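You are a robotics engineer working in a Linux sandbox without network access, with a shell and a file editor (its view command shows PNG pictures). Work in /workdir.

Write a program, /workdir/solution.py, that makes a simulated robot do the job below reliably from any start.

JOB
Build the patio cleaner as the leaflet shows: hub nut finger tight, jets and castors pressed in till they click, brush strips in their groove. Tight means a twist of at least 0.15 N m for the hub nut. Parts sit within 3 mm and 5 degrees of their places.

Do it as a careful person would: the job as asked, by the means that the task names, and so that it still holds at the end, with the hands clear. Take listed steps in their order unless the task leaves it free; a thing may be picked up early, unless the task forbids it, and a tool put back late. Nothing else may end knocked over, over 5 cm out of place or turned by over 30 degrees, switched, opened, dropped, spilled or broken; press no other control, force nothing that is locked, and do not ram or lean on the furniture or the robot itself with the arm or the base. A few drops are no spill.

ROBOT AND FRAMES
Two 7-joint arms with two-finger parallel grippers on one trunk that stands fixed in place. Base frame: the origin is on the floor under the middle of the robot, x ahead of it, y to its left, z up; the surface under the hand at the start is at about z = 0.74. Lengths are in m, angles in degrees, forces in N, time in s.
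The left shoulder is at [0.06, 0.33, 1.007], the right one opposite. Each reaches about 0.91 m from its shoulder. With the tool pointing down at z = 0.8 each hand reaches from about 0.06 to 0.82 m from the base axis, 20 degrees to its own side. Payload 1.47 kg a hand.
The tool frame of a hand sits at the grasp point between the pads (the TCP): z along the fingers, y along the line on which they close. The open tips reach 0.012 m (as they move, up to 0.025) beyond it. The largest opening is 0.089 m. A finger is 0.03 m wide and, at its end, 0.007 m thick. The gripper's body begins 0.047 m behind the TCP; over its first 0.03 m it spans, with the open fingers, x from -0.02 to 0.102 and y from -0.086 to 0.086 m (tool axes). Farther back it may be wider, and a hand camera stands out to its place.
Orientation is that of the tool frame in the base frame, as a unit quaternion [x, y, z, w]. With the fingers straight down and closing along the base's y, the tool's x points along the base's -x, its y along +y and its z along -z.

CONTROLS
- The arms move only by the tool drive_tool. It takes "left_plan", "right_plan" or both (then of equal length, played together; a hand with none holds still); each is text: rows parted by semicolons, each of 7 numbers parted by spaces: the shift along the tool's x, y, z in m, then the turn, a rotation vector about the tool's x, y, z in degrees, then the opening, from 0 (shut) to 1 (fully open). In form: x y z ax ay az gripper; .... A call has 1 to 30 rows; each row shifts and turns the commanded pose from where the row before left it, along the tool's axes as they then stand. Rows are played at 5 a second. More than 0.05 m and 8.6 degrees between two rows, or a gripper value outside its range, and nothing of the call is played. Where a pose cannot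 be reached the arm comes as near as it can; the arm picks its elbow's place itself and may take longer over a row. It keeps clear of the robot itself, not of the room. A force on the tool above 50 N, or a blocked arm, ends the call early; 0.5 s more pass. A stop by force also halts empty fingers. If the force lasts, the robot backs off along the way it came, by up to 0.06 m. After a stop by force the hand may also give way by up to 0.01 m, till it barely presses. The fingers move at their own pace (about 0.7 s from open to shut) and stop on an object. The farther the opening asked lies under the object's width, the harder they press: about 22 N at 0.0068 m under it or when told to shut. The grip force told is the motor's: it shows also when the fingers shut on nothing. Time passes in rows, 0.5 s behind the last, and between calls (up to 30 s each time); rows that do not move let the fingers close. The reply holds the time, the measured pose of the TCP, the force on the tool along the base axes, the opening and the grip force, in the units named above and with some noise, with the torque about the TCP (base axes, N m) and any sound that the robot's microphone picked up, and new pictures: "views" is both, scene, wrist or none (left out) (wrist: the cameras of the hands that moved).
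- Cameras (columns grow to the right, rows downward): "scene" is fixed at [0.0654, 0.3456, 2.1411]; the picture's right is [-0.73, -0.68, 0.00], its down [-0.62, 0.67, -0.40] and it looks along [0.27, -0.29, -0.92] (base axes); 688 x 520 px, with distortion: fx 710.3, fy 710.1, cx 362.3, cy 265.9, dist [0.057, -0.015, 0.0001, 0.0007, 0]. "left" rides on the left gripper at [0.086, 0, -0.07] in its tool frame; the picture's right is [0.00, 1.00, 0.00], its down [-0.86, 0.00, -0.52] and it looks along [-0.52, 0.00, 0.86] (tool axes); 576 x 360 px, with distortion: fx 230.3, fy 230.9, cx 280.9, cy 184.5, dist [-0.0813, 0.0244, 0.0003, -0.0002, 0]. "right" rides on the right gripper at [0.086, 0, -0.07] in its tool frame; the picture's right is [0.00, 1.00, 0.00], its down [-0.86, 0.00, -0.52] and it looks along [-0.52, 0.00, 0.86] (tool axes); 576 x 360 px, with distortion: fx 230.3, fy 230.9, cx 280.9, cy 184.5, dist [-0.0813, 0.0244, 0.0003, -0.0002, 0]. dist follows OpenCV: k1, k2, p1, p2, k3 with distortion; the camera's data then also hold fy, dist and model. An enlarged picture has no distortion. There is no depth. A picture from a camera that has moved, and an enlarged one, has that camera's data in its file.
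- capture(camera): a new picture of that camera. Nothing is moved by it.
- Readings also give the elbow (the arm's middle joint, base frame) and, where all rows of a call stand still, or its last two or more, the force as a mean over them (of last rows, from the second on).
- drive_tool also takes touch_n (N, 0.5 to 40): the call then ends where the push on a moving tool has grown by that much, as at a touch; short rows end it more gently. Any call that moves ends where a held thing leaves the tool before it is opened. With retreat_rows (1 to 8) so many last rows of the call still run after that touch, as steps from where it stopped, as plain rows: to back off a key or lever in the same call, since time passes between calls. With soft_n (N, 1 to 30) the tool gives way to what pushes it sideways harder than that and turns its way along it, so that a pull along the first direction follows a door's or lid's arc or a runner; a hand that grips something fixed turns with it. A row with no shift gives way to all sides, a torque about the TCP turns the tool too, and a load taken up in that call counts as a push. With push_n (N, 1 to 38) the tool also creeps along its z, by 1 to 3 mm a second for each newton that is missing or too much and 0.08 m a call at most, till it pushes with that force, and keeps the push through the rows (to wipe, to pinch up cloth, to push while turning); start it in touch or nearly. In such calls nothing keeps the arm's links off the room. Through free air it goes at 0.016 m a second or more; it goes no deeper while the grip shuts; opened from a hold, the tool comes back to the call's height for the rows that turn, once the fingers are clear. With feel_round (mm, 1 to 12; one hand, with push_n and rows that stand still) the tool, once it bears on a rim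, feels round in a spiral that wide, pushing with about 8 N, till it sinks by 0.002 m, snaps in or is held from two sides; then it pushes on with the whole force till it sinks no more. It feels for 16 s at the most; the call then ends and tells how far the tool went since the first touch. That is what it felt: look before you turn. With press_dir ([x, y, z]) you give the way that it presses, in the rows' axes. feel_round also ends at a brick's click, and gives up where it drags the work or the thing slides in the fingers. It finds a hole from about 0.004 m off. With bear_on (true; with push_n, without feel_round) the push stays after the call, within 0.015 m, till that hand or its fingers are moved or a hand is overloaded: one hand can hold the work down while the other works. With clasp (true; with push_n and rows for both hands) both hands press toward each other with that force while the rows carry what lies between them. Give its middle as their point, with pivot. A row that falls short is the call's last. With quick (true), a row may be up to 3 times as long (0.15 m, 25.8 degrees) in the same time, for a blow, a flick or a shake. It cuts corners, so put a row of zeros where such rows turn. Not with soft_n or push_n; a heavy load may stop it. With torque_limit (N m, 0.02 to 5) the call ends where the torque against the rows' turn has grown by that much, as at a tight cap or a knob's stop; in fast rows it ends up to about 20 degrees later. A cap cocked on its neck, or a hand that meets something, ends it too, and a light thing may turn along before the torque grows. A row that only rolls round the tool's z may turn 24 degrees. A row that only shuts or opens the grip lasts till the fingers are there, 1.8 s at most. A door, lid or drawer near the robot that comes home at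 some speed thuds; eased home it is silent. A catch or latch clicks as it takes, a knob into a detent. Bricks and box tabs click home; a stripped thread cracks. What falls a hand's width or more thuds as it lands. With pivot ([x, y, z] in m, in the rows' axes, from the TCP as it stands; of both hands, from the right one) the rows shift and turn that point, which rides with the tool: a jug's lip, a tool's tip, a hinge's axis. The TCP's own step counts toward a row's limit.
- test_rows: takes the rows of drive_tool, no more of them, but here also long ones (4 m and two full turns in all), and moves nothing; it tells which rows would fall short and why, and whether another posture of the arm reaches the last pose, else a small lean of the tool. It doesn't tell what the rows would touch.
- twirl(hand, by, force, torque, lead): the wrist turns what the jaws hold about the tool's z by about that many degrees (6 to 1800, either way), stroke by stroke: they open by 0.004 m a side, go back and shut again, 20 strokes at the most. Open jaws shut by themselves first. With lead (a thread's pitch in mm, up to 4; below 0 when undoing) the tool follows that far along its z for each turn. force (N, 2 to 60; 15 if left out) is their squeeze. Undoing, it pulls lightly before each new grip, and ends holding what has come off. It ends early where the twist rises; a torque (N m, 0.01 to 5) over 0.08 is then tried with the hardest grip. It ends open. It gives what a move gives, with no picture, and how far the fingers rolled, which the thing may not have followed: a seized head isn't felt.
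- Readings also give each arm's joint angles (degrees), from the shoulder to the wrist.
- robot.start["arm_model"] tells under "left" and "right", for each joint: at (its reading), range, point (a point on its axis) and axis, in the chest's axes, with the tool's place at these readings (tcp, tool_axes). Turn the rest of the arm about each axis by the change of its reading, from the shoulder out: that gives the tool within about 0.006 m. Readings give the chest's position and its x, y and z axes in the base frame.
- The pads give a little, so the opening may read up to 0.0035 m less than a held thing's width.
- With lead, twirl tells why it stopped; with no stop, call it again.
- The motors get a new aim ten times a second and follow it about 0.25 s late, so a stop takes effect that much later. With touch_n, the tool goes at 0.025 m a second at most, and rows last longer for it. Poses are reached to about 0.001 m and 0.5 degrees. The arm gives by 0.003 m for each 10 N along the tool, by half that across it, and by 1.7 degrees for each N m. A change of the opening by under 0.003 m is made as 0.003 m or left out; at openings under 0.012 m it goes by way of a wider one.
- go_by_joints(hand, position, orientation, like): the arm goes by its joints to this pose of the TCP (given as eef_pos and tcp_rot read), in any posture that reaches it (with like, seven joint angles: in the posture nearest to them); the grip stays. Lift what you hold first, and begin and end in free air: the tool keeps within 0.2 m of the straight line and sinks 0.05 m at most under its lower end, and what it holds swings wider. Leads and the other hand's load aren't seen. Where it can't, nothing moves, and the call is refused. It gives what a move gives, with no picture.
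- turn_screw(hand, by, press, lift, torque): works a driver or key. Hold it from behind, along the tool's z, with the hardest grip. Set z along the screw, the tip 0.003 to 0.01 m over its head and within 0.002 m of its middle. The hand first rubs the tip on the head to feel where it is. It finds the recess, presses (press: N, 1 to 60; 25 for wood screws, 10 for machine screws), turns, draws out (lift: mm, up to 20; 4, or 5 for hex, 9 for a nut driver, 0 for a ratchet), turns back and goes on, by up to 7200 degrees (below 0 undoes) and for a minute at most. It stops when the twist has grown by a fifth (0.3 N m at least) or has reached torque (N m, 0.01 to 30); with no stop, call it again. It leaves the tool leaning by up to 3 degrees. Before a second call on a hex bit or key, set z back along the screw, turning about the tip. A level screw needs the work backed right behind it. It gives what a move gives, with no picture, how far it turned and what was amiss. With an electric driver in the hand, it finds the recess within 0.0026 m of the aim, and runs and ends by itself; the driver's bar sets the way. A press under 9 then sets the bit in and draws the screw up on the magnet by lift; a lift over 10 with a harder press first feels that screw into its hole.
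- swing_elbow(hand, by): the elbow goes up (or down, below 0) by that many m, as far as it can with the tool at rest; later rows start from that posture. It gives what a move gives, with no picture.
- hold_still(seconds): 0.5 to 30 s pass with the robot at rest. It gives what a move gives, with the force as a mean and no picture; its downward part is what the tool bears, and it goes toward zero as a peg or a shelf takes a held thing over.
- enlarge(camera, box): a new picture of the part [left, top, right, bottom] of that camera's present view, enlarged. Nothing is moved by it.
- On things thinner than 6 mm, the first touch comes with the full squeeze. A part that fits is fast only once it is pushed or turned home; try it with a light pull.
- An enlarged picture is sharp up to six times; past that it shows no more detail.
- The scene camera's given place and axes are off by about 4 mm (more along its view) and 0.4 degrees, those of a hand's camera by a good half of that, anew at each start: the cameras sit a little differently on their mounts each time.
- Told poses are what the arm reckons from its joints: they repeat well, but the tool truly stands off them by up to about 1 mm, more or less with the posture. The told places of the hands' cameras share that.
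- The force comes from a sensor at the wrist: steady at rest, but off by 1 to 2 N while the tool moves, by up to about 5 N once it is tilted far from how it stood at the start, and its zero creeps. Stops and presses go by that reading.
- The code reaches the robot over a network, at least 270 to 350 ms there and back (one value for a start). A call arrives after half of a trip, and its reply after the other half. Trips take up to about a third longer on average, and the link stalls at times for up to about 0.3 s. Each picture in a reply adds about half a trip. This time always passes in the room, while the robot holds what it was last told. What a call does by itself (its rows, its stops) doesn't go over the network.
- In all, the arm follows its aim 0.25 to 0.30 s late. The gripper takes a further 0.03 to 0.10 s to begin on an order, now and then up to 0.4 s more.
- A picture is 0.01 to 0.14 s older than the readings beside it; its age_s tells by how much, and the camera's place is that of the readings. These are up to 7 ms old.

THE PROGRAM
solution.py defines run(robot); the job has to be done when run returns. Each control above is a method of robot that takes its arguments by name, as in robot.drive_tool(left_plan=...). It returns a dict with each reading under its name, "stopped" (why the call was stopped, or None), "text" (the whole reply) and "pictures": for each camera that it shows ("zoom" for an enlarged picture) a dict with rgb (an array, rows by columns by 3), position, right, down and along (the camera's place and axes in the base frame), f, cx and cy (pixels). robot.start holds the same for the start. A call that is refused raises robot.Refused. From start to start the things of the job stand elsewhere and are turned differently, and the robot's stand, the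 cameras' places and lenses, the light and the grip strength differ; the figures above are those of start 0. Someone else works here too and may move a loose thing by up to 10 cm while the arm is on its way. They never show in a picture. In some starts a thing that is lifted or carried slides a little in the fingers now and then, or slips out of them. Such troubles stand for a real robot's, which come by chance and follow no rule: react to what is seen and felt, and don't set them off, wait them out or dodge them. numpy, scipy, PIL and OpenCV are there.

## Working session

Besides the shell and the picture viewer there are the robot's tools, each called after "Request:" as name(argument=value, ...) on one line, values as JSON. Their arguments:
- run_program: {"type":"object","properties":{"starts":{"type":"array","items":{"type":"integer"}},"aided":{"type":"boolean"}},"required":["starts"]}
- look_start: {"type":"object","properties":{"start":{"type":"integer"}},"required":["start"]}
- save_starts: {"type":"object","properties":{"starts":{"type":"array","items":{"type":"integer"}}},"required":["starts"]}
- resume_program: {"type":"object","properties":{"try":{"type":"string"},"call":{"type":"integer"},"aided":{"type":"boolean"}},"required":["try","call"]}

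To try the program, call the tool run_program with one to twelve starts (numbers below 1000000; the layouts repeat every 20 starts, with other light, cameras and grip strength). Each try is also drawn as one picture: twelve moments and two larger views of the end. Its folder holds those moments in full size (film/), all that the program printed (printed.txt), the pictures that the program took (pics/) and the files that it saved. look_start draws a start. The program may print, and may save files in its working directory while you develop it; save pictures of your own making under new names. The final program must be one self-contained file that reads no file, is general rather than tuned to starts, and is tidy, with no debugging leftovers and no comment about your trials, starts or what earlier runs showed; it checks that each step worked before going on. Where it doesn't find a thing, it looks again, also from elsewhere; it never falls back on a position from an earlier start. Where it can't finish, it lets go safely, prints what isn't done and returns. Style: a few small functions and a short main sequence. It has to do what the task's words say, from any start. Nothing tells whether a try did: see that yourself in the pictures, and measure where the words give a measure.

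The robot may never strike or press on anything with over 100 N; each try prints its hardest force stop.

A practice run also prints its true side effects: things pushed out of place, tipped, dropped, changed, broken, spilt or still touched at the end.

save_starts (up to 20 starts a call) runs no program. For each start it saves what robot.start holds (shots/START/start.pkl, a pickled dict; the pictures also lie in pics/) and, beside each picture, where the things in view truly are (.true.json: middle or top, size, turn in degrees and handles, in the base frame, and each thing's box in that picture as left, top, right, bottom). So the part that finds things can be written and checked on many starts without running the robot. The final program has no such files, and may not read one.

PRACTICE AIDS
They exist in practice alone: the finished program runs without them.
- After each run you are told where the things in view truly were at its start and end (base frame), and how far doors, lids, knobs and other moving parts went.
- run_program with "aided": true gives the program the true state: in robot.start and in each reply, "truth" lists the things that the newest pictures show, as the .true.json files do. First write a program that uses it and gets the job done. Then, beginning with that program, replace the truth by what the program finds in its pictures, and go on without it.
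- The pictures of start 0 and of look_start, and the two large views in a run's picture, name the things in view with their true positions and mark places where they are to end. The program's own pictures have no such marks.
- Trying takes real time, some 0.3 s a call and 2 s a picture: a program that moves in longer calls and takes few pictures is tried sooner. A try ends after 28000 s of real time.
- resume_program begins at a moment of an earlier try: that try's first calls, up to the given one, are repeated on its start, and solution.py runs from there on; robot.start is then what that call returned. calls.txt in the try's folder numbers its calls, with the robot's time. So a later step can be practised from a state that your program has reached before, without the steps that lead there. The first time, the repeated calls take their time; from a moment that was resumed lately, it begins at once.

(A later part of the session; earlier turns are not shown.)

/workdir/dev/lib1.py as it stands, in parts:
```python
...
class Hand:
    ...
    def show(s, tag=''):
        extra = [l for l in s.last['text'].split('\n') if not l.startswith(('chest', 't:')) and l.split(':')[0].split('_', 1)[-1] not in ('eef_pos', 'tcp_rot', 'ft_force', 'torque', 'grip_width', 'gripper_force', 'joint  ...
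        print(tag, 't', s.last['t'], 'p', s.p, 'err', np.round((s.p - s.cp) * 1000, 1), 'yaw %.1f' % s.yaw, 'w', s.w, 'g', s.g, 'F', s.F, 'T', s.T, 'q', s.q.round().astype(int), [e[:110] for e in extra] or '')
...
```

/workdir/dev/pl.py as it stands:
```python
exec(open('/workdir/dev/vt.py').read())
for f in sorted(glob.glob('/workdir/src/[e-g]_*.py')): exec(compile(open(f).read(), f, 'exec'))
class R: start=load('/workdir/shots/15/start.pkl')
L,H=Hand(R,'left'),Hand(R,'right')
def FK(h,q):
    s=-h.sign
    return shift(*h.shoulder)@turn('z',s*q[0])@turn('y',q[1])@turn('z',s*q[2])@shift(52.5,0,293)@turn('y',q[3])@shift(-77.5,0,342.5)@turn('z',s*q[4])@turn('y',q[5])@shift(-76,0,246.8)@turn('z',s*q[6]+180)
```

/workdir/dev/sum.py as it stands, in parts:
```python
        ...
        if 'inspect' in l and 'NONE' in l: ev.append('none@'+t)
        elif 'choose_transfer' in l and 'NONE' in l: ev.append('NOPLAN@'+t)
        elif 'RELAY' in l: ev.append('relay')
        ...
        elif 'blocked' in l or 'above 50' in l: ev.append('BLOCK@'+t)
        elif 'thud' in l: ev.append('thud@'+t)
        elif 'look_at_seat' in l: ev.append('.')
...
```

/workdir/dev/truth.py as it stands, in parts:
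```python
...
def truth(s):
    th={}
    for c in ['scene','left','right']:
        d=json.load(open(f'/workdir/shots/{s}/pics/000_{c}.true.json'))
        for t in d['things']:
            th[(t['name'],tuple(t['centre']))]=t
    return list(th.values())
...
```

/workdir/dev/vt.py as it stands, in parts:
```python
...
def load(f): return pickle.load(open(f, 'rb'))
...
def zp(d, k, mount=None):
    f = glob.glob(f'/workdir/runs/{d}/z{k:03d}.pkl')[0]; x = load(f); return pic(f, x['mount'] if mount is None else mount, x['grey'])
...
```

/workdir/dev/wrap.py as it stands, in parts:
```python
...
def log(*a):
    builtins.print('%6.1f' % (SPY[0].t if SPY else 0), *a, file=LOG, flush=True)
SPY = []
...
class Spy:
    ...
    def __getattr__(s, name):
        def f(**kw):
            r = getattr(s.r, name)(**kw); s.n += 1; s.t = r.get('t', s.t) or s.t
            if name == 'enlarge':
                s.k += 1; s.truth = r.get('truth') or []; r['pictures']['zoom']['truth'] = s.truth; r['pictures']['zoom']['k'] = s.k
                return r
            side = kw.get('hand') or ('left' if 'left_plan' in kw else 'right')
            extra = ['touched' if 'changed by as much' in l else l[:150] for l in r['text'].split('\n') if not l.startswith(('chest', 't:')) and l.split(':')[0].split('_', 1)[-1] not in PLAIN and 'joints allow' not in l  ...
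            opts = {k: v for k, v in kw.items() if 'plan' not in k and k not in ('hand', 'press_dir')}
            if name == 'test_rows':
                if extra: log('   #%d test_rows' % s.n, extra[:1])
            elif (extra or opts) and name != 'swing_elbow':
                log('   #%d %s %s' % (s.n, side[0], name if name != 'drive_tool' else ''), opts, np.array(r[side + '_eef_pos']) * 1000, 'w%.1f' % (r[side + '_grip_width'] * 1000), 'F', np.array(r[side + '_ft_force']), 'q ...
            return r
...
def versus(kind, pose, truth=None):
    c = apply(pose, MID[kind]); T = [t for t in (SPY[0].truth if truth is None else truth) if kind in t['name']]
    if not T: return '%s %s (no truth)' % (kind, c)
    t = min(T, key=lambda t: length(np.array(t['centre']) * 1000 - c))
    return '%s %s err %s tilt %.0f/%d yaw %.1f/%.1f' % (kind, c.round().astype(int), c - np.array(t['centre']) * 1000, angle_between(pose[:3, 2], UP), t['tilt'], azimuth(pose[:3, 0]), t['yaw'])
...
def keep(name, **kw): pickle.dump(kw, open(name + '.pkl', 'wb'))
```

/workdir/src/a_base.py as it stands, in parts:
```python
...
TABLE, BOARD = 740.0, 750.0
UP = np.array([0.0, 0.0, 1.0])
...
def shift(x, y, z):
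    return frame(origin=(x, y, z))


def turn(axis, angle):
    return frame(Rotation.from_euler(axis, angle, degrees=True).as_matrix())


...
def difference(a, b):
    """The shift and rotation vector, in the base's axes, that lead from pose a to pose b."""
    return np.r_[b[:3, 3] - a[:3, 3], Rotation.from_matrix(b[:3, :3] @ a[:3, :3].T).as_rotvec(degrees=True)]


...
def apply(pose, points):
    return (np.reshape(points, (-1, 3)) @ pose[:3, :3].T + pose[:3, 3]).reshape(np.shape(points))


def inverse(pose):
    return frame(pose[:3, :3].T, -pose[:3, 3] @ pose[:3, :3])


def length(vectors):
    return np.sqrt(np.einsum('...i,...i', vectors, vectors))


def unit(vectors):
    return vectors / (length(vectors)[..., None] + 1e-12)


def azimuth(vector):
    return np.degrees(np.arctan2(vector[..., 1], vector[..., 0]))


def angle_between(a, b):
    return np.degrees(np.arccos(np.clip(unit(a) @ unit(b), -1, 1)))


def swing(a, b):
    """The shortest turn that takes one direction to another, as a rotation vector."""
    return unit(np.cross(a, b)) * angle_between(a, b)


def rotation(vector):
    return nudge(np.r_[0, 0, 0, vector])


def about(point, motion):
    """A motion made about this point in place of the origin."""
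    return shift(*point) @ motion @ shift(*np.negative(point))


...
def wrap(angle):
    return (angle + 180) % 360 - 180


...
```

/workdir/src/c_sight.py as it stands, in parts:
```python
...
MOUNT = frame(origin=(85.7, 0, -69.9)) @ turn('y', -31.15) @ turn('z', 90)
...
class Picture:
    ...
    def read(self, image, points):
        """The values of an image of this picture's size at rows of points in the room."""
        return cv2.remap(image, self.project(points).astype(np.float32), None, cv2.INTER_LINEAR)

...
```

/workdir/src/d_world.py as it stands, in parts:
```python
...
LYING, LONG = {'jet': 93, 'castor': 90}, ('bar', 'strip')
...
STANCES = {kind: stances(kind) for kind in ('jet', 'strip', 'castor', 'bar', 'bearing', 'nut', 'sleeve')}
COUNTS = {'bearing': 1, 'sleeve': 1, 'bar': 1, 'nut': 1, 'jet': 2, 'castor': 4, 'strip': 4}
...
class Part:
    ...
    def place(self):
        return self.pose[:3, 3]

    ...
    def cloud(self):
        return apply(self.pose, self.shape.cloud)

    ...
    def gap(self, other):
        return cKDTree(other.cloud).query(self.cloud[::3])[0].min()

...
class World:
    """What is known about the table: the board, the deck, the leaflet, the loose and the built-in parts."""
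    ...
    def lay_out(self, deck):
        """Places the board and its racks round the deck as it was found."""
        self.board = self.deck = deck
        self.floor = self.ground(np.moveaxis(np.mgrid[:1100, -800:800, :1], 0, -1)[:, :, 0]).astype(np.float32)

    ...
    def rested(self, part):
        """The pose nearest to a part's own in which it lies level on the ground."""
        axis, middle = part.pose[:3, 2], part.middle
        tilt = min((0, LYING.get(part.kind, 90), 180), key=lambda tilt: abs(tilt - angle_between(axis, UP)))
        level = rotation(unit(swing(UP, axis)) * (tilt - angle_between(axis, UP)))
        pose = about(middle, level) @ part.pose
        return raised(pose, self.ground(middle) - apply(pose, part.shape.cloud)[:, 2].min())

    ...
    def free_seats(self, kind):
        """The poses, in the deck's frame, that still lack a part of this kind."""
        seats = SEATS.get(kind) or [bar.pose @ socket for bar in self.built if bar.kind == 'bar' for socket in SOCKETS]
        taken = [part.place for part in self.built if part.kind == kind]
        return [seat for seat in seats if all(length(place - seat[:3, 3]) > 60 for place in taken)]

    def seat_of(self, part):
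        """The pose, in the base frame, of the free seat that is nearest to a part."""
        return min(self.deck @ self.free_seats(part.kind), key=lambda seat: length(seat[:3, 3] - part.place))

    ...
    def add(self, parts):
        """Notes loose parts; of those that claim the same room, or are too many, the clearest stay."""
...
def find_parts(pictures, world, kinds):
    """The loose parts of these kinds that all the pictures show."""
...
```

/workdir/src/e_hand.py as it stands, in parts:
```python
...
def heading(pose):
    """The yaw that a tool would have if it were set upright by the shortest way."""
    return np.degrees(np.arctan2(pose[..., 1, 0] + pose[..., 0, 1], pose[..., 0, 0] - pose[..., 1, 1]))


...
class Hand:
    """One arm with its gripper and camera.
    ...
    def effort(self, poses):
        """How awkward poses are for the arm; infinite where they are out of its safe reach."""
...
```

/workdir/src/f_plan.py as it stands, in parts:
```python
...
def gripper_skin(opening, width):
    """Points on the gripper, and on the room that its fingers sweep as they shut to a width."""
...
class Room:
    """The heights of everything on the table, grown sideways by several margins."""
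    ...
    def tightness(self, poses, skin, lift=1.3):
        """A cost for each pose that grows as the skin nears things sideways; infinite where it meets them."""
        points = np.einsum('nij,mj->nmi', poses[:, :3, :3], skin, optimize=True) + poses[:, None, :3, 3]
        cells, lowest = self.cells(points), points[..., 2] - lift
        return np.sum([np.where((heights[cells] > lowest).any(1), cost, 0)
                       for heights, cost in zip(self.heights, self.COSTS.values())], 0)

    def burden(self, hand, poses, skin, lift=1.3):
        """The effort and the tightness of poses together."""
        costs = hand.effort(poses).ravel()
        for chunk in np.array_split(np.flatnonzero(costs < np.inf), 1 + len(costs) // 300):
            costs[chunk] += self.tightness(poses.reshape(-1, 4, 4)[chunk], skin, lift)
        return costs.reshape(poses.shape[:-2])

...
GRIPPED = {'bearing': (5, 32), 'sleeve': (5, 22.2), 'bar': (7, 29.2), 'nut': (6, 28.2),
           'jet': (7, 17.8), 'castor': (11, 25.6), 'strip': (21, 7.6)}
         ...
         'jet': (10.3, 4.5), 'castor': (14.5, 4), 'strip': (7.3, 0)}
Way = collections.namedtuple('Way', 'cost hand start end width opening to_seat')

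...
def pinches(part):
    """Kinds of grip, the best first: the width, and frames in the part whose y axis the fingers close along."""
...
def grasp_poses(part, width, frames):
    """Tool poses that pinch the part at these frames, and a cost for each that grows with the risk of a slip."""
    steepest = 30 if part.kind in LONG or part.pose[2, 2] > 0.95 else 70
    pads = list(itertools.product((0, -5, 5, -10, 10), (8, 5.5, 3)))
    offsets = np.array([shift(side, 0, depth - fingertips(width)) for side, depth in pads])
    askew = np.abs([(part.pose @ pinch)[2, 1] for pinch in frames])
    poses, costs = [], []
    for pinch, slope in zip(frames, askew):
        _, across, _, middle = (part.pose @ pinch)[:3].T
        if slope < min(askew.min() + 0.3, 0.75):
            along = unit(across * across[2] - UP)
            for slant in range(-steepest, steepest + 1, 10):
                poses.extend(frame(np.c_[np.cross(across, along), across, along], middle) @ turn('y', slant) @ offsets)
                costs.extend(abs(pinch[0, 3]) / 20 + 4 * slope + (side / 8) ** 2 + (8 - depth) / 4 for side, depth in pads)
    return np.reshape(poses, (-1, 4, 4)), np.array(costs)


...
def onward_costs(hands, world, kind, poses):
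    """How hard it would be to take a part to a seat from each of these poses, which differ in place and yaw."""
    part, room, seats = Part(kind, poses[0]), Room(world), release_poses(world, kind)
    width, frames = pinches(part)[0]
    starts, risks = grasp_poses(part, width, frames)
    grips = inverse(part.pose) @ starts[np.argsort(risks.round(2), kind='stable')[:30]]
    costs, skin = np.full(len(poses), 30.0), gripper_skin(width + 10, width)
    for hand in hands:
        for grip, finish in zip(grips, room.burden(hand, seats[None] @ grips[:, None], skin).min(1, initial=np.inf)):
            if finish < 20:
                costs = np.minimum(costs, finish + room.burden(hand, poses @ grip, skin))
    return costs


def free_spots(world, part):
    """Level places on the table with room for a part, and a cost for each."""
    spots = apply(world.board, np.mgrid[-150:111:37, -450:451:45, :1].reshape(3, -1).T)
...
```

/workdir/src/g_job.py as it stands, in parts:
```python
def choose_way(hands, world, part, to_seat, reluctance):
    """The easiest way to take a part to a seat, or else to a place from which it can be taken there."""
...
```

```bash
cd /workdir; cat > dev/trace.py <<'EOF'


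_PREV = {}
def trace(name, show):
    f = globals()[name]
    def g(*a, **k):
        t0 = time.process_time(); _PREV[name + '_in'] = copy.copy(getattr(a[0], 'held', None)); r = f(*a, **k)
        try: msg = show(r, *a, **k)
        except Exception as e: msg = 'SHOWERR %r' % e
        if msg is not None: log('%s z%d #%d [%.0fs]' % (name, SPY[0].k, SPY[0].n, time.process_time() - t0), msg)
        return r
    globals()[name] = g
def state(world): return dict(deck=world.deck, board=world.board, leaflet=world.leaflet, loose=[(p.kind, p.pose, p.quality) for p in world.loose], built=[(p.kind, p.pose, p.quality) for p in world.built])
def _toolstr(h, T): return '%s %s lean %.0f cam%+.0f roll %.0f' % (h.side[0], T[:3, 3].round().astype(int), angle_between(T[:3, 2], -UP), np.degrees(np.arcsin(T[2, 0])), wrap(heading(T) - azimuth(T[:3, 3] - h.shoulder)))
def _insp(r, h, w, p):
    keep('insp%03d' % (SPY[0].k - 1), kind=p.kind, pose=p.pose, found=r and r.pose, **state(w))
    return 'NONE for %s %s q%.2f' % (p.kind, p.place.round(), p.quality) if r is None else '%s q%.2f' % (versus(r.kind, r.pose), r.quality)
def _fp(r, pics, w, kinds):
    if len(pics) == 1: keep('tile%03d' % pics[0].k, **state(w))
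def _mh(r, h):
    g = _PREV['measure_held_in']
    keep('held%03d' % SPY[0].k, kind=g.kind, guess=g.pose, pose=h.held.pose, width=h.width)
    return '%s q%.2f slide %s' % (versus(g.kind, h.aim @ h.held.pose), _PREV['fit'][1], difference(g.pose, h.held.pose))
def _cw(r, hs, w, p, *a):
    if r is None: return 'NONE'
    return 'c%.1f %s w%.0f+%.0f in hand %s%s' % (r.cost, _toolstr(r.hand, r.start), r.width, r.opening - r.width, apply(inverse(r.start) @ p.pose, GRIPPED[p.kind][0] * UP), '' if r.to_seat else ' RELAY ' + _toolstr(r.hand, r.end))
_fit = fit
def fit(*a, **k):
    _PREV['fit'] = _fit(*a, **k); return _PREV['fit']
trace('find_workplace', lambda r, h: r and '%s %s %.0f' % (r.deck[:2, 3], r.leaflet[:2, 3], azimuth(r.leaflet[:3, 0])))
trace('calibrate', lambda r, *a: '%s %s' % (difference(MOUNT, r[0]), versus('deck', r[2])))
trace('find_parts', _fp)
trace('scan', lambda r, h, w, *a: ' '.join('%s(%d,%d)%.2f' % (p.kind[:3], *p.place[:2], p.quality) for p in w.loose))
trace('inspect', _insp)
trace('choose_way', _cw)
trace('pick', lambda r, h, w, p, g: '%s w%.1f fit q%.2f d %s' % ('ok' if h.held else 'FAILED', h.width, _PREV['fit'][1], difference(p.pose, _PREV['fit'][0])))
trace('measure_held', _mh)
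trace('follow_deck', lambda r, w, pics, *a: (keep('deck%03d' % pics[-1].k, ks=[p.k for p in pics], **state(w)), '%s %s' % (r, versus('deck', w.deck, pics[-1].truth)))[1])
trace('line_up', lambda r, h, *a: 'LOST' if r is None else _toolstr(h, r))
trace('lower_in', lambda r, h, end, *a: '%s off %s' % (r, h.aim[:3, 3] - end[:3, 3]))
trace('lay_down', lambda r, h, w: 'LOST' if r is None else '%s %s tilt %.0f %s' % (r.kind, r.place, angle_between(r.pose[:3, 2], UP), _toolstr(h, h.aim)))
trace('press_home', lambda r, *a: r)
trace('screw_down', lambda r, *a: r)
trace('look_at_seat', lambda r, h, w, p: '%s q%.2f off %s %s' % (versus(r.kind, r.pose), r.quality, r.place - w.seat_of(r)[:3, 3], ['bar %.1f' % azimuth(p.pose[:3, 0]) for p in w.built if p.kind == 'bar' and r.kind == 'jet']))
trace('travel', lambda r, h, w, g: None if r else 'SHORT %s miss %s q %s' % (_toolstr(h, g), difference(g, h.pose), np.round(h.angles).astype(int)))
def _inst(r, hs, w, k):
    _PREV['hands'], _PREV['world'] = hs, w
    keep('state%04d' % SPY[0].n, cal=[(h.mount, h.grey) for h in hs], **state(w)); return '======== %s %s' % (k, r)
trace('install', _inst)
_run = run
def run(robot):
    try: _run(Spy(robot))
    except Exception:
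        import traceback; log(traceback.format_exc())
    finally:
        T = robot.capture(camera='scene').get('truth') or []
        log('END', SPY[0].n, [(t['name'].split()[-1], t['centre'], t['yaw'], t['tilt']) for t in T if 'deck' in t['name'] or 'bar' in t['name']])
EOF
python3 - <<'EOF'
def sub(f, a, b, n=1):
    s=open(f).read(); assert s.count(a)>=1, (f,a); open(f,'w').write(s.replace(a,b) if n==0 else s.replace(a,b,n))
sub('/workdir/dev/wrap.py', "            r = getattr(s.r, name)(**kw); s.n += 1;", "            try: r = getattr(s.r, name)(**kw)\n            except s.Refused as e: log('   REFUSED', name, e); raise\n            s.n += 1;")
sub('/workdir/dev/wrap.py', "opts = {k: v for k, v in kw.items() if 'plan' not in k and k not in ('hand', 'press_dir')}", "opts = {k: v for k, v in kw.items() if 'plan' not in k and k not in ('hand', 'press_dir', 'position', 'like', 'orientation')}")
sub('/workdir/dev/sum.py', "'choose_transfer'", "'choose_way'")
sub('/workdir/dev/sum.py', "        elif 'thud' in l", "        elif 'REFUSED' in l: ev.append('REFUSED@'+t)\n        elif 'thud' in l")
EOF
cat > dev/pt.py <<'EOF'
"""planner test on surveyed worlds"""
exec(open('/workdir/dev/pl.py').read())
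from multiprocessing import Pool
L.other,H.other=H,L
class FR:
    Refused=ValueError
Hand.can_reach=lambda s,*g: True
def take_turn(h,w): pass
def world_of(st):
    W=World(st['board'],st['leaflet']); W.deck=st['deck']
    W.loose=[Part(*p) for p in st['loose']]; W.built=[Part(*p) for p in st['built']]; return W
def ts(h, T): return '%s lean%.0f/%+.0f roll%.0f' % (h.side[0], angle_between(T[:3, 2], -UP), np.degrees(np.arcsin(T[2, 0])), wrap(heading(T) - azimuth(T[:3, 3] - h.shoulder)))
def surveyed(d):
    name=os.path.basename(d); fs=sorted(glob.glob(d+'/tile*.pkl'))[:9]
    cache='/workdir/dev/cache_%s.pkl'%name
    if not os.path.exists(cache):
        st=load(fs[-1]); W=World(st['deck'],st['leaflet'])
        for f in fs: W.add(find_parts([zp(name,int(f[-7:-4]))],W,list(STANCES)))
        pickle.dump(dict(deck=W.deck,board=W.board,leaflet=W.leaflet,loose=[(p.kind,p.pose,p.quality) for p in W.loose],built=[]),open(cache,'wb'))
    return world_of(load(cache))
def simulate(W,verbose=True):
    out=[]; tmax=0
    for kind in COUNTS:
        for _ in range(COUNTS[kind]):
            s=''
            for attempt in range(5):
                known=[p for p in W.loose if p.kind==kind]
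                if not known: s+='MISSING'; break
                p=known[0]; to_seat=True
                while True:
                    W.loose.remove(p); t0=time.process_time(); way=choose_way((L,H),W,p,to_seat,4+2*attempt); tmax=max(tmax,time.process_time()-t0)
                    if way: break
                    s+='NOPLAN(%s t%.0f) '%(p.kind,angle_between(p.pose[:3,2],UP)); nb=sorted((o for o in W.loose if p.gap(o)<45),key=lambda o:(o.quality<.2,p.gap(o)))
                    W.add([Part(p.kind,p.pose,.1)])
                    if not(to_seat and nb): break
                    p,to_seat=nb[0],False
                if not way: continue
                end=Part(p.kind,way.end@inverse(way.start)@p.pose)
                if way.to_seat:
                    s+='%.0f'%way.cost+(' (%s)'%ts(way.hand,way.end) if way.cost>9 else ''); W.built.append(Part(kind,inverse(W.deck)@W.seat_of(end))); break
                s+='RELAY %s c%.0f t%.0f>%.0f w%.0f %s > '%(p.kind[:3],way.cost,angle_between(p.pose[:3,2],UP),angle_between(end.pose[:3,2],UP),way.width,ts(way.hand,way.start))
                W.add([Part(p.kind,W.rested(end))])
            out.append(kind[:3]+':'+s)
            if not W.built or W.built[-1].kind!=kind: W.built.append(Part(kind,W.free_seats(kind)[0]))
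    return 'tmax %.0f '%tmax+' | '.join(out)
def one(d):
    cv2.setNumThreads(1); return os.path.basename(d)+' '+simulate(surveyed(d))
if __name__=='__main__':
    with Pool(2) as P:
        for r in P.imap(one,sorted(sum([glob.glob('/workdir/runs/'+g) for g in sys.argv[1].split(',')],[]))): print(r,flush=True)
EOF
export OMP_NUM_THREADS=1; time python3 dev/pt.py '009*,010*'
```

```text
009_start13 tmax 1 bea:3 | sle:2 | bar:1 | nut:1 | jet:27 (r lean43/-43 roll150) | jet:25 (r lean53/+53 roll-120) | cas:RELAY cas c41 t90>90 w42 r lean10/+10 roll-0 > 18 (l lean70/+70 roll-98) | cas:RELAY cas c46 t90>90 w42 l lean30/+30 roll29 > 17 (r lean70/+70 roll83) | cas:16 (l lean40/-40 roll-66) | cas:RELAY cas c41 t101>90 w42 r lean11/+0 roll-19 > 18 (r lean70/+70 roll-98) | str:2 | str:1 | str:2 | str:2
010_start1 tmax 3 bea:NOPLAN(bearing t38) NOPLAN(bearing t38) NOPLAN(bearing t38) NOPLAN(bearing t38) NOPLAN(bearing t38)  | sle:3 | bar:1 | nut:1 | jet:RELAY jet c54 t93>93 w24 r lean3/-0 roll124 > RELAY jet c37 t93>93 w18 l lean0/+0 roll-1 > RELAY jet c39 t93>93 w18 l lean0/+0 roll2 > RELAY jet c41 t93>93 w18 l lean0/+0 roll2 > RELAY jet c43 t93>93 w18 l lean0/+0 roll2 >  | jet:RELAY jet c35 t93>93 w18 l lean0/-0 roll2 > RELAY jet c37 t93>93 w18 l lean0/+0 roll2 > RELAY jet c39 t93>93 w18 l lean0/+0 roll2 > RELAY jet c41 t93>93 w18 l lean0/+0 roll2 > RELAY jet c43 t93>93 w18 l lean0/+0 roll2 >  | cas:18 (r lean50/-50 roll-111) | cas:RELAY cas c40 t90>90 w10 r lean0/+0 roll39 > 15 (l lean50/-50 roll99) | cas:24 (r lean50/-50 roll-99) | cas:RELAY cas c48 t178>125 w10 r lean10/+10 roll-10 > 19 (r lean70/+70 roll-107) | str:1 | str:2 | str:2 | str:2
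010_start10 tmax 1 bea:3 | sle:4 | bar:NOPLAN(bar t13) RELAY nut c37 t0>0 w28 r lean0/+0 roll6 > NOPLAN(bar t13) NOPLAN(bar t13) NOPLAN(bar t13) NOPLAN(bar t13)  | nut:1 | jet:RELAY jet c40 t93>93 w18 r lean0/+0 roll29 > RELAY jet c38 t93>93 w18 r lean0/+0 roll7 > RELAY jet c40 t93>93 w18 r lean0/-0 roll-3 > RELAY jet c42 t93>93 w18 r lean0/-0 roll-3 > RELAY jet c44 t93>93 w18 r lean0/+0 roll-3 >  | jet:RELAY jet c36 t93>93 w18 r lean0/+0 roll-3 > RELAY jet c37 t93>93 w18 r lean0/+0 roll-3 > RELAY jet c39 t93>93 w18 r lean0/-0 roll5 > RELAY jet c41 t93>93 w18 r lean0/+0 roll5 > RELAY jet c43 t93>93 w18 r lean0/+0 roll5 >  | cas:RELAY cas c40 t99>90 w26 r lean0/+0 roll-23 > RELAY cas c37 t90>90 w26 r lean0/+0 roll40 > 17 (r lean70/+70 roll98) | cas:23 (r lean58/+58 roll-69) | cas:RELAY cas c43 t90>90 w42 r lean20/-20 roll106 > 16 (l lean50/-50 roll-112) | cas:RELAY cas c59 t90>90 w10 l lean33/-29 roll90 > 28 (l lean50/-50 roll127) | str:2 | str:2 | str:1 | str:2
010_start15 tmax 3 bea:3 | sle:4 | bar:2 | nut:1 | jet:22 (r lean53/+53 roll-114) | jet:RELAY jet c57 t93>93 w24 r lean40/-40 roll-14 > RELAY jet c38 t93>93 w18 l lean0/+0 roll-81 > RELAY jet c39 t93>93 w18 l lean0/-0 roll6 > RELAY jet c41 t93>93 w18 l lean0/-0 roll6 > RELAY jet c43 t93>93 w18 l lean0/+0 roll6 >  | cas:RELAY cas c41 t94>90 w26 r lean0/+0 roll71 > 19 (l lean50/-50 roll108) | cas:RELAY cas c44 t90>90 w26 r lean18/-10 roll165 > 16 (r lean50/+50 roll77) | cas:NOPLAN(castor t89) RELAY cas c51 t180>125 w10 r lean20/-20 roll-78 > 13 (l lean40/-40 roll-112) | cas:NOPLAN(castor t89) NOPLAN(castor t89) NOPLAN(castor t89) NOPLAN(castor t89) NOPLAN(castor t89)  | str:RELAY str c22 t91>35 w31 l lean1/+0 roll-62 > 0 | str:1 | str:2 | str:2
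010_start16 tmax 1 bea:3 | sle:2 | bar:2 | nut:2 | jet:RELAY jet c36 t93>93 w18 r lean0/+0 roll19 > 17 (l lean33/-33 roll-66) | jet:17 (l lean33/-33 roll125) | cas:RELAY cas c51 t133>125 w26 r lean32/-29 roll80 > 17 (r lean70/+70 roll79) | cas:RELAY cas c37 t98>90 w26 r lean0/+0 roll-1 > 15 (l lean50/-50 roll90) | cas:19 (l lean40/-40 roll-59) | cas:NOPLAN(castor t90) NOPLAN(castor t90) NOPLAN(castor t90) NOPLAN(castor t90) NOPLAN(castor t90)  | str:RELAY str c23 t90>35 w31 l lean0/+0 roll84 > 1 | str:2 | str:2 | str:2
010_start2 tmax 1 bea:NOPLAN(bearing t41) RELAY sle c37 t0>0 w22 l lean0/+0 roll-7 > NOPLAN(bearing t41) RELAY sle c39 t0>0 w22 l lean0/-0 roll-4 > NOPLAN(bearing t41) RELAY sle c41 t0>0 w22 l lean0/+0 roll4 > NOPLAN(bearing t41) RELAY sle c43 t0>0 w22 l lean0/-0 roll4 > NOPLAN(bearing t41) RELAY sle c45 t0>0 w22 l lean0/-0 roll4 >  | sle:2 | bar:2 | nut:2 | jet:1 | jet:RELAY jet c48 t93>93 w18 r lean0/+0 roll-80 > RELAY jet c37 t93>93 w18 r lean0/-0 roll12 > RELAY jet c39 t93>93 w18 r lean0/-0 roll10 > RELAY jet c41 t93>93 w18 r lean0/-0 roll10 > RELAY jet c43 t93>93 w18 r lean0/-0 roll10 >  | cas:19 (r lean40/-40 roll-49) | cas:RELAY cas c45 t90>90 w26 r lean0/+0 roll-49 > 16 (l lean50/-50 roll-119) | cas:20 (r lean68/+68 roll-84) | cas:23 (r lean50/-50 roll125) | str:1 | str:1 | str:3 | str:1
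010_start3 tmax 2 bea:3 | sle:2 | bar:NOPLAN(bar t0) RELAY cas c40 t90>90 w42 r lean0/+0 roll-12 > 2 | nut:NOPLAN(nut t18) NOPLAN(nut t18) NOPLAN(nut t18) NOPLAN(nut t18) NOPLAN(nut t18)  | jet:1 | jet:RELAY jet c39 t93>93 w18 r lean0/-0 roll95 > RELAY jet c37 t93>93 w18 r lean0/-0 roll10 > RELAY jet c39 t93>93 w18 r lean0/+0 roll10 > RELAY jet c41 t93>93 w18 r lean0/+0 roll10 > RELAY jet c43 t93>93 w18 r lean0/-0 roll10 >  | cas:16 (r lean70/+70 roll71) | cas:RELAY cas c38 t90>90 w26 r lean10/+10 roll-48 > 14 (l lean40/-40 roll101) | cas:RELAY cas c45 t90>90 w10 l lean18/+10 roll-50 > 14 (l lean40/-40 roll-119) | cas:RELAY cas c37 t90>90 w26 r lean0/+0 roll-55 > RELAY cas c37 t90>90 w26 r lean0/+0 roll-8 > RELAY cas c39 t90>90 w26 r lean0/-0 roll-8 > RELAY cas c41 t90>90 w26 r lean0/+0 roll-8 > RELAY cas c43 t90>90 w26 r lean0/+0 roll-8 >  | str:1 | str:2 | str:4 | str:5
010_start5 tmax 1 bea:3 | sle:2 | bar:2 | nut:2 | jet:RELAY jet c55 t93>93 w24 r lean30/-30 roll15 > 21 (r lean33/-33 roll68) | jet:RELAY jet c38 t93>93 w18 r lean10/+10 roll-6 > 23 (r lean53/+53 roll58) | cas:RELAY cas c41 t90>90 w26 r lean15/+0 roll90 > 22 (l lean50/+50 roll-67) | cas:RELAY cas c42 t93>90 w26 r lean0/+0 roll-13 > 17 (r lean70/+70 roll75) | cas:1 | cas:RELAY cas c40 t90>90 w10 r lean0/+0 roll19 > 17 (r lean70/+70 roll-87) | str:1 | str:3 | str:5 | str:6
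010_start8 tmax 1 bea:NOPLAN(bearing t35) NOPLAN(bearing t35) NOPLAN(bearing t35) NOPLAN(bearing t35) NOPLAN(bearing t35)  | sle:2 | bar:3 | nut:1 | jet:NOPLAN(jet t90) NOPLAN(jet t93) NOPLAN(jet t90) NOPLAN(jet t93) NOPLAN(jet t90)  | jet:NOPLAN(jet t93) NOPLAN(jet t90) NOPLAN(jet t90) NOPLAN(jet t90) NOPLAN(jet t90)  | cas:RELAY cas c39 t100>90 w26 r lean0/+0 roll-41 > 14 (l lean40/-40 roll-118) | cas:RELAY cas c44 t90>90 w26 r lean0/+0 roll-9 > 14 (l lean40/-40 roll-106) | cas:RELAY cas c39 t90>90 w42 r lean0/+0 roll3 > 16 (l lean50/-50 roll116) | cas:RELAY cas c44 t90>90 w42 r lean10/-10 roll121 > 20 (r lean50/-50 roll-89) | str:2 | str:1 | str:2 | str:2
real	4m13.687s
user	6m54.706s
sys	0m3.882s
```

```bash
cd /workdir; python3 - <<'EOF'
def sub(f, a, b, n=1):
    s=open(f).read(); assert s.count(a)>=1, (f,a); open(f,'w').write(s.replace(a,b) if n==0 else s.replace(a,b,n))
sub('src/f_plan.py', '''    grips = inverse(part.pose) @ starts[np.argsort(risks.round(2), kind='stable')[:30]]
    costs, skin = np.full(len(poses), 30.0), gripper_skin(width + 10, width)
    for hand in hands:
        for grip, finish in zip(grips, room.burden(hand, seats[None] @ grips[:, None], skin).min(1, initial=np.inf)):
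            if finish < 20:
''', '''    costs, skin = np.full(len(poses), 30.0), gripper_skin(width + 10, width)
    risks += room.tightness(starts, skin)
    best = np.arange(0, len(risks), len(PADS)) + risks.reshape(-1, len(PADS)).argmin(1)
    best = best[np.argsort(risks[best])[:30]]
    grips = inverse(part.pose) @ starts[best]
    for hand in hands:
        finishes = risks[best] + room.burden(hand, seats[None] @ grips[:, None], skin).min(1, initial=np.inf)
        for grip, finish in zip(grips, finishes):
            if finish < 20:
''')
sub('src/f_plan.py', "    pads = list(itertools.product((0, -5, 5, -10, 10), (8, 5.5, 3)))\n", "")
sub('src/f_plan.py', " in pads", " in PADS", 0)
sub('src/f_plan.py', "Way = collections", "PADS = list(itertools.product((0, -5, 5, -10, 10), (8, 5.5, 3)))\nWay = collections")
EOF
cat > dev/pd.py <<'EOF'
exec(open('/workdir/dev/pt.py').read().split("if __name__")[0])
def why(name,kind,idx=None):
    W=surveyed('/workdir/runs/'+name)
    for n,p in enumerate([p for p in W.loose if p.kind==kind]):
        if idx is not None and n!=idx: continue
        W.loose.remove(p); room=Room(W)
        print(name,kind,n,'at',apply(inverse(W.board),p.place).round(),'abs',p.place.round(),'tilt %.0f az %.0f'%(angle_between(p.pose[:3,2],UP),azimuth(p.pose[:3,2])),'lowest %.1f'%p.cloud[:,2].min(),'q%.2f'%p.quality,[(o.kind,round(p.gap(o))) for o in W.loose if p.gap(o)<45])
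        for width,frames in pinches(p):
            st,r=grasp_poses(p,width,frames)
            if not len(st): print('   w',width,'none'); continue
            t=room.tightness(st,gripper_skin(width+3.5,width))
            print('   w %.0f'%width,len(st),'free',np.isfinite(t).sum(),[(h.side,np.isfinite(h.effort(st)).sum(),np.isfinite(h.effort(st)+t).sum()) for h in (L,H)])
        W.loose.append(p)
if __name__=='__main__':
    for a in eval(sys.argv[1]): why(*a)
EOF
export OMP_NUM_THREADS=1; python3 dev/pd.py "[('010_start1','bearing'),('010_start2','bearing'),('010_start8','bearing'),('010_start10','bar'),('010_start3','nut'),('010_start15','castor'),('010_start16','castor'),('010_start8','jet')]"
```

```text
010_start1 bearing 0 at [-177. -143.   -5.] abs [ 268. -143.  745.] tilt 38 az 179 lowest 736.1 q0.58 []
   w 32 1350 free 2 [('left', np.int64(896), np.int64(0)), ('right', np.int64(684), np.int64(0))]
   w 10.2 none
010_start2 bearing 0 at [-177. -187.   -3.] abs [ 268. -239.  747.] tilt 41 az 179 lowest 736.8 q0.53 [('sleeve', 37)]
   w 32 1350 free 3 [('left', np.int64(760), np.int64(0)), ('right', np.int64(366), np.int64(0))]
   w 10.2 none
010_start8 bearing 0 at [-176. -185.   -4.] abs [ 318. -284.  746.] tilt 35 az 179 lowest 737.5 q0.52 []
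   w 32 2250 free 0 [('left', np.int64(1194), np.int64(0)), ('right', np.int64(647), np.int64(0))]
   w 10.2 none
010_start10 bar 0 at [-107. -353.    0.] abs [ 387. -353.  750.] tilt 13 az 87 lowest 747.5 q0.59 [('sleeve', 44), ('nut', 19)]
   w 29 210 free 0 [('left', np.int64(120), np.int64(0)), ('right', np.int64(105), np.int64(0))]
   w 15.6 none
010_start3 nut 0 at [-137. -360.   -2.] abs [ 457. -360.  748.] tilt 18 az 64 lowest 744.1 q0.59 []
   w 28 4050 free 0 [('left', np.int64(549), np.int64(0)), ('right', np.int64(2939), np.int64(0))]
   w 12.4 none
010_start15 castor 0 at [ 128. -264.    9.] abs [ 572. -365.  759.] tilt 94 az -113 lowest 745.6 q0.56 [('jet', 34)]
   w 26 1350 free 19 [('left', np.int64(0), np.int64(0)), ('right', np.int64(1185), np.int64(19))]
   w 42 450 free 20 [('left', np.int64(0), np.int64(0)), ('right', np.int64(90), np.int64(8))]
   w 10 1350 free 166 [('left', np.int64(0), np.int64(0)), ('right', np.int64(1182), np.int64(161))]
010_start15 castor 1 at [ 165. -154.    2.] abs [ 609. -255.  752.] tilt 90 az 172 lowest 739.9 q0.53 [('jet', 35)]
   w 26 1350 free 78 [('left', np.int64(428), np.int64(7)), ('right', np.int64(368), np.int64(20))]
   w 42 450 free 0 [('left', np.int64(108), np.int64(0)), ('right', np.int64(450), np.int64(0))]
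   w 10 1350 free 107 [('left', np.int64(370), np.int64(3)), ('right', np.int64(347), np.int64(23))]
010_start15 castor 2 at [  33. -195.    8.] abs [ 477. -297.  758.] tilt 89 az 45 lowest 745.4 q0.45 [('jet', 30)]
   w 26 1350 free 0 [('left', np.int64(230), np.int64(0)), ('right', np.int64(889), np.int64(0))]
   w 42 450 free 0 [('left', np.int64(57), np.int64(0)), ('right', np.int64(352), np.int64(0))]
   w 10 1350 free 0 [('left', np.int64(210), np.int64(0)), ('right', np.int64(896), np.int64(0))]
010_start15 castor 3 at [  39. -328.   26.] abs [ 484. -429.  776.] tilt 180 az -77 lowest 750.0 q0.35 [('sleeve', 11)]
   w 26 5400 free 415 [('left', np.int64(67), np.int64(1)), ('right', np.int64(3672), np.int64(209))]
   w 41.6 none
   w 10 5400 free 3374 [('left', np.int64(142), np.int64(60)), ('right', np.int64(3810), np.int64(2493))]
010_start16 castor 0 at [ 121. -366.   13.] abs [ 664. -318.  763.] tilt 133 az -112 lowest 741.2 q0.61 []
   w 26 1350 free 16 [('left', np.int64(0), np.int64(0)), ('right', np.int64(1060), np.int64(16))]
   w 42 450 free 0 [('left', np.int64(0), np.int64(0)), ('right', np.int64(156), np.int64(0))]
   w 10 1350 free 366 [('left', np.int64(0), np.int64(0)), ('right', np.int64(1048), np.int64(366))]
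010_start16 castor 1 at [ 144. -269.    1.] abs [ 687. -221.  751.] tilt 98 az 8 lowest 736.4 q0.58 []
   w 26 1350 free 55 [('left', np.int64(0), np.int64(0)), ('right', np.int64(240), np.int64(23))]
   w 42 450 free 0 [('left', np.int64(0), np.int64(0)), ('right', np.int64(360), np.int64(0))]
   w 10 1350 free 0 [('left', np.int64(96), np.int64(0)), ('right', np.int64(245), np.int64(0))]
010_start16 castor 2 at [  -8. -151.   13.] abs [ 536. -102.  763.] tilt 90 az -167 lowest 750.0 q0.50 [('castor', 35)]
   w 26 1350 free 131 [('left', np.int64(852), np.int64(122)), ('right', np.int64(397), np.int64(54))]
   w 42 450 free 109 [('left', np.int64(246), np.int64(80)), ('right', np.int64(450), np.int64(109))]
   w 10 1350 free 164 [('left', np.int64(828), np.int64(133)), ('right', np.int64(362), np.int64(71))]
010_start16 castor 3 at [  34. -195.   13.] abs [ 578. -146.  763.] tilt 90 az 55 lowest 749.9 q0.48 [('castor', 35)]
   w 26 1350 free 0 [('left', np.int64(516), np.int64(0)), ('right', np.int64(676), np.int64(0))]
   w 42 450 free 0 [('left', np.int64(45), np.int64(0)), ('right', np.int64(379), np.int64(0))]
   w 10 1350 free 0 [('left', np.int64(540), np.int64(0)), ('right', np.int64(724), np.int64(0))]
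010_start8 jet 0 at [157. -90.  -6.] abs [ 652. -190.  744.] tilt 90 az -25 lowest 735.3 q0.60 []
   w 18 1350 free 0 [('left', np.int64(200), np.int64(0)), ('right', np.int64(630), np.int64(0))]
   w 24 450 free 0 [('left', np.int64(0), np.int64(0)), ('right', np.int64(330), np.int64(0))]
   w 10 1350 free 0 [('left', np.int64(195), np.int64(0)), ('right', np.int64(636), np.int64(0))]
010_start8 jet 1 at [ -26. -266.    9.] abs [ 468. -366.  759.] tilt 93 az -109 lowest 750.0 q0.50 [('bar', 20), ('sleeve', 43)]
   w 18 1350 free 0 [('left', np.int64(260), np.int64(0)), ('right', np.int64(1065), np.int64(0))]
   w 24 450 free 0 [('left', np.int64(120), np.int64(0)), ('right', np.int64(143), np.int64(0))]
   w 10 1350 free 0 [('left', np.int64(288), np.int64(0)), ('right', np.int64(1066), np.int64(0))]
```

```bash
cd /workdir; ls runs/007_start4 | head -30 | tr '\n' ' '; python3 - <<'EOF'
exec(open('/workdir/dev/vt.py').read())
import glob
for f in sorted(glob.glob('runs/007_start4/tile*.pkl'))[:2]:
    d=load(f); print(f,d.keys())
d=load(sorted(glob.glob('runs/007_start4/z*.pkl'))[8]); print(d.keys())
sys.path.insert(0,'/workdir/dev'); from truth import truth
for t in truth(8): print(t['name'],t['centre'],t.get('size'),t.get('yaw'),t.get('tilt'))
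EOF
```

```text
calls.txt film film.png p01_wide.pkl p01_wide.png p02_cal_right.pkl p02_cal_right.png p03_cal_right.pkl p03_cal_right.png p04_cal_right.pkl p04_cal_right.png p05_tile.pkl p05_tile.png p06_tile.pkl p06_tile.png p07_tile.pkl p07_tile.png p08_tile.pkl p08_tile.png p09_jet.pkl p09_jet.png p10_jet.pkl p10_jet.png p11_castor.pkl p11_castor.png p12_castor.pkl p12_castor.png p13_castor.pkl p13_castor.png p14_castor.pkl Traceback (most recent call last):
  File "<stdin>", line 5, in <module>
IndexError: list index out of range
```

```bash
cd /workdir; python3 - <<'EOF'
def sub(f, a, b, n=1):
    s=open(f).read(); assert s.count(a)>=1, (f,a); open(f,'w').write(s.replace(a,b) if n==0 else s.replace(a,b,n))
sub('dev/pt.py', "    return world_of(load(cache))\n", '''    W=world_of(load(cache)); T=[t for f in fs for t in load(d+'/z'+f[-7:])['truth'] or []]
    dk=[t for t in T if 'deck' in t['name']]
    if dk: W.lay_out(shift(*np.array(dk[0]['centre'][:2])*1000,BOARD)@turn('z',azimuth(W.deck[:3,0])))
    for p in W.loose:
        c=apply(p.pose,MID[p.kind]); m=[t for t in T if p.kind in t['name'] and length(np.array(t['centre'])*1000-c)<15]
        if not m: continue
        t=m[0]; ax=p.pose[:3,2]; want=t['tilt']
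        if abs(want-angle_between(ax,UP))>90 and p.kind not in LYING: want=180-want
        p.pose=shift(*np.array(t['centre'])*1000-c)@about(c,rotation(unit(swing(UP,ax))*(want-angle_between(ax,UP))))@p.pose
    return W
''')
EOF
export OMP_NUM_THREADS=1; python3 dev/pd.py "[('010_start1','bearing'),('010_start2','bearing'),('010_start8','bearing'),('010_start10','bar'),('010_start3','nut'),('010_start15','castor',2),('010_start16','castor',3),('010_start8','jet')]" | sed 's/np.int64//g';  time python3 dev/pt.py '009*,010*'
```

```text
010_start1 bearing 0 at [-177. -143.   -1.] abs [ 268. -143.  749.] tilt 39 az 179 lowest 739.7 q0.58 []
   w 32 1350 free 49 [('left', (892), (37)), ('right', (701), (35))]
   w 10.2 none
010_start2 bearing 0 at [-177. -187.    0.] abs [ 269. -238.  750.] tilt 41 az 179 lowest 740.4 q0.53 [('sleeve', 36)]
   w 32 1350 free 74 [('left', (760), (59)), ('right', (368), (8))]
   w 10.2 none
010_start8 bearing 0 at [-176. -185.   -1.] abs [ 318. -284.  749.] tilt 36 az 179 lowest 740.2 q0.52 []
   w 32 2250 free 52 [('left', (1190), (39)), ('right', (649), (13))]
   w 10.2 none
010_start10 bar 0 at [-107. -349.    0.] abs [ 388. -349.  750.] tilt 0 az -93 lowest 750.0 q0.59 [('sleeve', 43), ('nut', 19)]
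   w 29 210 free 40 [('left', (38), (2)), ('right', (60), (15))]
   w 15.6 none
010_start3 nut 0 at [-136. -356.    0.] abs [ 459. -356.  750.] tilt 0 az -116 lowest 750.5 q0.59 []
   w 28 2520 free 329 [('left', (208), (10)), ('right', (1938), (269))]
   w 12.4 none
010_start15 castor 2 at [  33. -196.   13.] abs [ 478. -296.  763.] tilt 90 az 45 lowest 750.5 q0.45 [('jet', 30)]
   w 26 1350 free 3 [('left', (228), (0)), ('right', (897), (0))]
   w 42 450 free 0 [('left', (57), (0)), ('right', (359), (0))]
   w 10 1350 free 0 [('left', (210), (0)), ('right', (910), (0))]
010_start16 castor 3 at [  35. -195.   14.] abs [ 579. -145.  764.] tilt 90 az 55 lowest 751.4 q0.48 [('castor', 35)]
   w 26 1350 free 0 [('left', (524), (0)), ('right', (673), (0))]
   w 42 450 free 0 [('left', (45), (0)), ('right', (382), (0))]
   w 10 1350 free 6 [('left', (544), (0)), ('right', (720), (6))]
010_start8 jet 0 at [156. -89.  -1.] abs [ 651. -189.  749.] tilt 93 az -25 lowest 740.1 q0.60 []
   w 18 1350 free 12 [('left', (201), (0)), ('right', (651), (12))]
   w 24 450 free 0 [('left', (0), (0)), ('right', (314), (0))]
   w 10 1350 free 10 [('left', (187), (0)), ('right', (670), (9))]
010_start8 jet 1 at [ -26. -265.    9.] abs [ 468. -365.  759.] tilt 93 az -109 lowest 750.1 q0.50 [('bar', 20), ('sleeve', 43)]
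   w 18 1350 free 0 [('left', (264), (0)), ('right', (1065), (0))]
   w 24 450 free 0 [('left', (120), (0)), ('right', (142), (0))]
   w 10 1350 free 0 [('left', (292), (0)), ('right', (1067), (0))]
009_start13 tmax 1 bea:3 | sle:3 | bar:1 | nut:1 | jet:RELAY jet c25 t93>93 w18 l lean0/+0 roll-4 > 16 (l lean33/-33 roll14) | jet:RELAY jet c24 t93>93 w18 r lean0/+0 roll-29 > 17 (l lean33/-33 roll134) | cas:RELAY cas c25 t90>90 w42 r lean10/+10 roll-0 > 14 (l lean40/-40 roll-52) | cas:RELAY cas c31 t90>90 w42 l lean30/+30 roll29 > 14 (l lean40/-40 roll108) | cas:14 (r lean60/+60 roll-69) | cas:RELAY cas c30 t90>90 w42 r lean0/+0 roll-18 > 17 (r lean70/+70 roll84) | str:1 | str:1 | str:2 | str:2
010_start1 tmax 1 bea:9 (l lean9/+9 roll-5) | sle:2 | bar:1 | nut:1 | jet:RELAY jet c43 t93>93 w24 r lean3/+0 roll124 > 18 (l lean33/-33 roll17) | jet:RELAY jet c35 t93>93 w24 r lean3/-0 roll-13 > 17 (l lean33/-33 roll135) | cas:16 (r lean50/-50 roll-67) | cas:RELAY cas c24 t90>90 w10 r lean0/+0 roll39 > 13 (l lean40/-40 roll111) | cas:23 (r lean50/-50 roll-99) | cas:0 | str:1 | str:2 | str:2 | str:2
010_start10 tmax 1 bea:3 | sle:3 | bar:1 | nut:1 | jet:RELAY jet c29 t93>93 w18 r lean0/+0 roll29 > 17 (l lean33/-33 roll14) | jet:RELAY jet c35 t93>93 w18 l lean0/+0 roll-36 > RELAY jet c37 t93>93 w18 l lean0/+0 roll-2 > RELAY jet c39 t93>93 w18 l lean0/+0 roll-2 > RELAY jet c41 t93>93 w18 l lean0/+0 roll-2 > RELAY jet c43 t93>93 w18 l lean0/-0 roll-2 >  | cas:RELAY cas c23 t98>90 w26 r lean10/-10 roll-23 > 14 (l lean40/-40 roll-52) | cas:RELAY cas c21 t90>90 w26 r lean0/-0 roll-35 > 14 (l lean40/-40 roll107) | cas:RELAY cas c28 t90>90 w42 r lean20/-20 roll106 > 14 (l lean40/-40 roll82) | cas:RELAY cas c59 t90>90 w10 l lean33/-29 roll90 > RELAY cas c37 t90>90 w26 l lean0/+0 roll21 > RELAY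 cas c39 t90>90 w26 l lean0/+0 roll-9 > RELAY cas c41 t90>90 w26 l lean0/+0 roll-9 > RELAY cas c43 t90>90 w26 l lean0/+0 roll-9 >  | str:1 | str:2 | str:1 | str:2
010_start15 tmax 1 bea:3 | sle:2 | bar:2 | nut:1 | jet:25 (r lean53/+53 roll53) | jet:RELAY jet c50 t93>93 w24 l lean40/+40 roll40 > 18 (l lean33/-33 roll142) | cas:27 (r lean50/-50 roll40) | cas:RELAY cas c29 t90>90 w26 r lean18/-10 roll165 > 14 (l lean40/-40 roll-87) | cas:NOPLAN(castor t90) RELAY cas c25 t90>90 w42 r lean0/+0 roll27 > 13 (l lean40/-40 roll110) | cas:NOPLAN(castor t90) NOPLAN(castor t90) NOPLAN(castor t90) NOPLAN(castor t90) NOPLAN(castor t90)  | str:RELAY str c23 t91>35 w31 l lean1/+0 roll-62 > 0 | str:1 | str:2 | str:2
010_start16 tmax 1 bea:3 | sle:2 | bar:2 | nut:2 | jet:RELAY jet c24 t93>93 w18 r lean0/+0 roll19 > 16 (l lean33/-33 roll-66) | jet:17 (l lean33/-33 roll125) | cas:RELAY cas c40 t131>125 w26 r lean32/-29 roll80 > 13 (l lean40/-40 roll-61) | cas:RELAY cas c22 t96>90 w26 r lean0/+0 roll-2 > 14 (l lean40/-40 roll97) | cas:17 (l lean40/-40 roll90) | cas:RELAY cas c41 t90>90 w10 r lean18/-10 roll37 > 16 (l lean30/-30 roll-103) | str:RELAY str c23 t92>35 w31 l lean2/+0 roll84 > 1 | str:1 | str:2 | str:3
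010_start2 tmax 1 bea:8 | sle:2 | bar:2 | nut:3 | jet:1 | jet:RELAY jet c36 t93>93 w18 r lean0/+0 roll100 > 17 (l lean33/-33 roll-50) | cas:18 (r lean40/-40 roll-108) | cas:RELAY cas c26 t90>90 w26 l lean0/+0 roll20 > 14 (l lean40/-40 roll-59) | cas:RELAY cas c20 t90>90 w26 r lean0/+0 roll7 > 14 (l lean40/-40 roll118) | cas:RELAY cas c25 t90>90 w26 r lean0/+0 roll19 > 14 (l lean40/-40 roll89) | str:1 | str:2 | str:2 | str:2
010_start3 tmax 1 bea:3 | sle:2 | bar:9 | nut:1 | jet:1 | jet:RELAY jet c27 t93>93 w18 r lean0/+0 roll95 > 17 (l lean33/-33 roll-63) | cas:RELAY cas c23 t91>90 w26 r lean0/+0 roll132 > 14 (l lean40/-40 roll101) | cas:RELAY cas c30 t90>90 w10 l lean18/+10 roll-50 > 14 (l lean40/-40 roll-119) | cas:RELAY cas c21 t90>90 w26 r lean0/+0 roll125 > 14 (l lean40/-40 roll107) | cas:RELAY cas c30 t102>90 w26 r lean18/-10 roll75 > 16 (r lean40/-40 roll-109) | str:1 | str:2 | str:3 | str:5
010_start5 tmax 1 bea:3 | sle:2 | bar:2 | nut:1 | jet:RELAY jet c39 t93>93 w24 r lean30/-30 roll15 > 17 (l lean33/-33 roll130) | jet:RELAY jet c28 t93>93 w18 r lean10/+10 roll-7 > 19 (l lean33/-33 roll-119) | cas:RELAY cas c25 t90>90 w26 r lean15/+0 roll90 > 14 (l lean40/-40 roll106) | cas:19 (r lean60/+60 roll-62) | cas:0 | cas:RELAY cas c28 t90>90 w10 r lean0/+0 roll19 > 16 (r lean40/-40 roll-104) | str:1 | str:2 | str:5 | str:7
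010_start8 tmax 1 bea:7 | sle:2 | bar:3 | nut:1 | jet:RELAY jet c41 t93>93 w18 r lean10/-10 roll141 > 17 (l lean33/-33 roll-50) | jet:NOPLAN(jet t93) NOPLAN(jet t93) NOPLAN(jet t93) NOPLAN(jet t93) NOPLAN(jet t93)  | cas:20 (l lean50/-50 roll-105) | cas:RELAY cas c31 t90>90 w26 r lean20/-20 roll-9 > 14 (l lean40/-40 roll117) | cas:RELAY cas c24 t90>90 w42 r lean0/+0 roll3 > 14 (l lean40/-40 roll102) | cas:RELAY cas c33 t90>90 w42 r lean20/-20 roll120 > 18 (r lean70/+70 roll90) | str:1 | str:1 | str:2 | str:2
real	0m53.522s
user	1m20.481s
sys	0m4.505s
```

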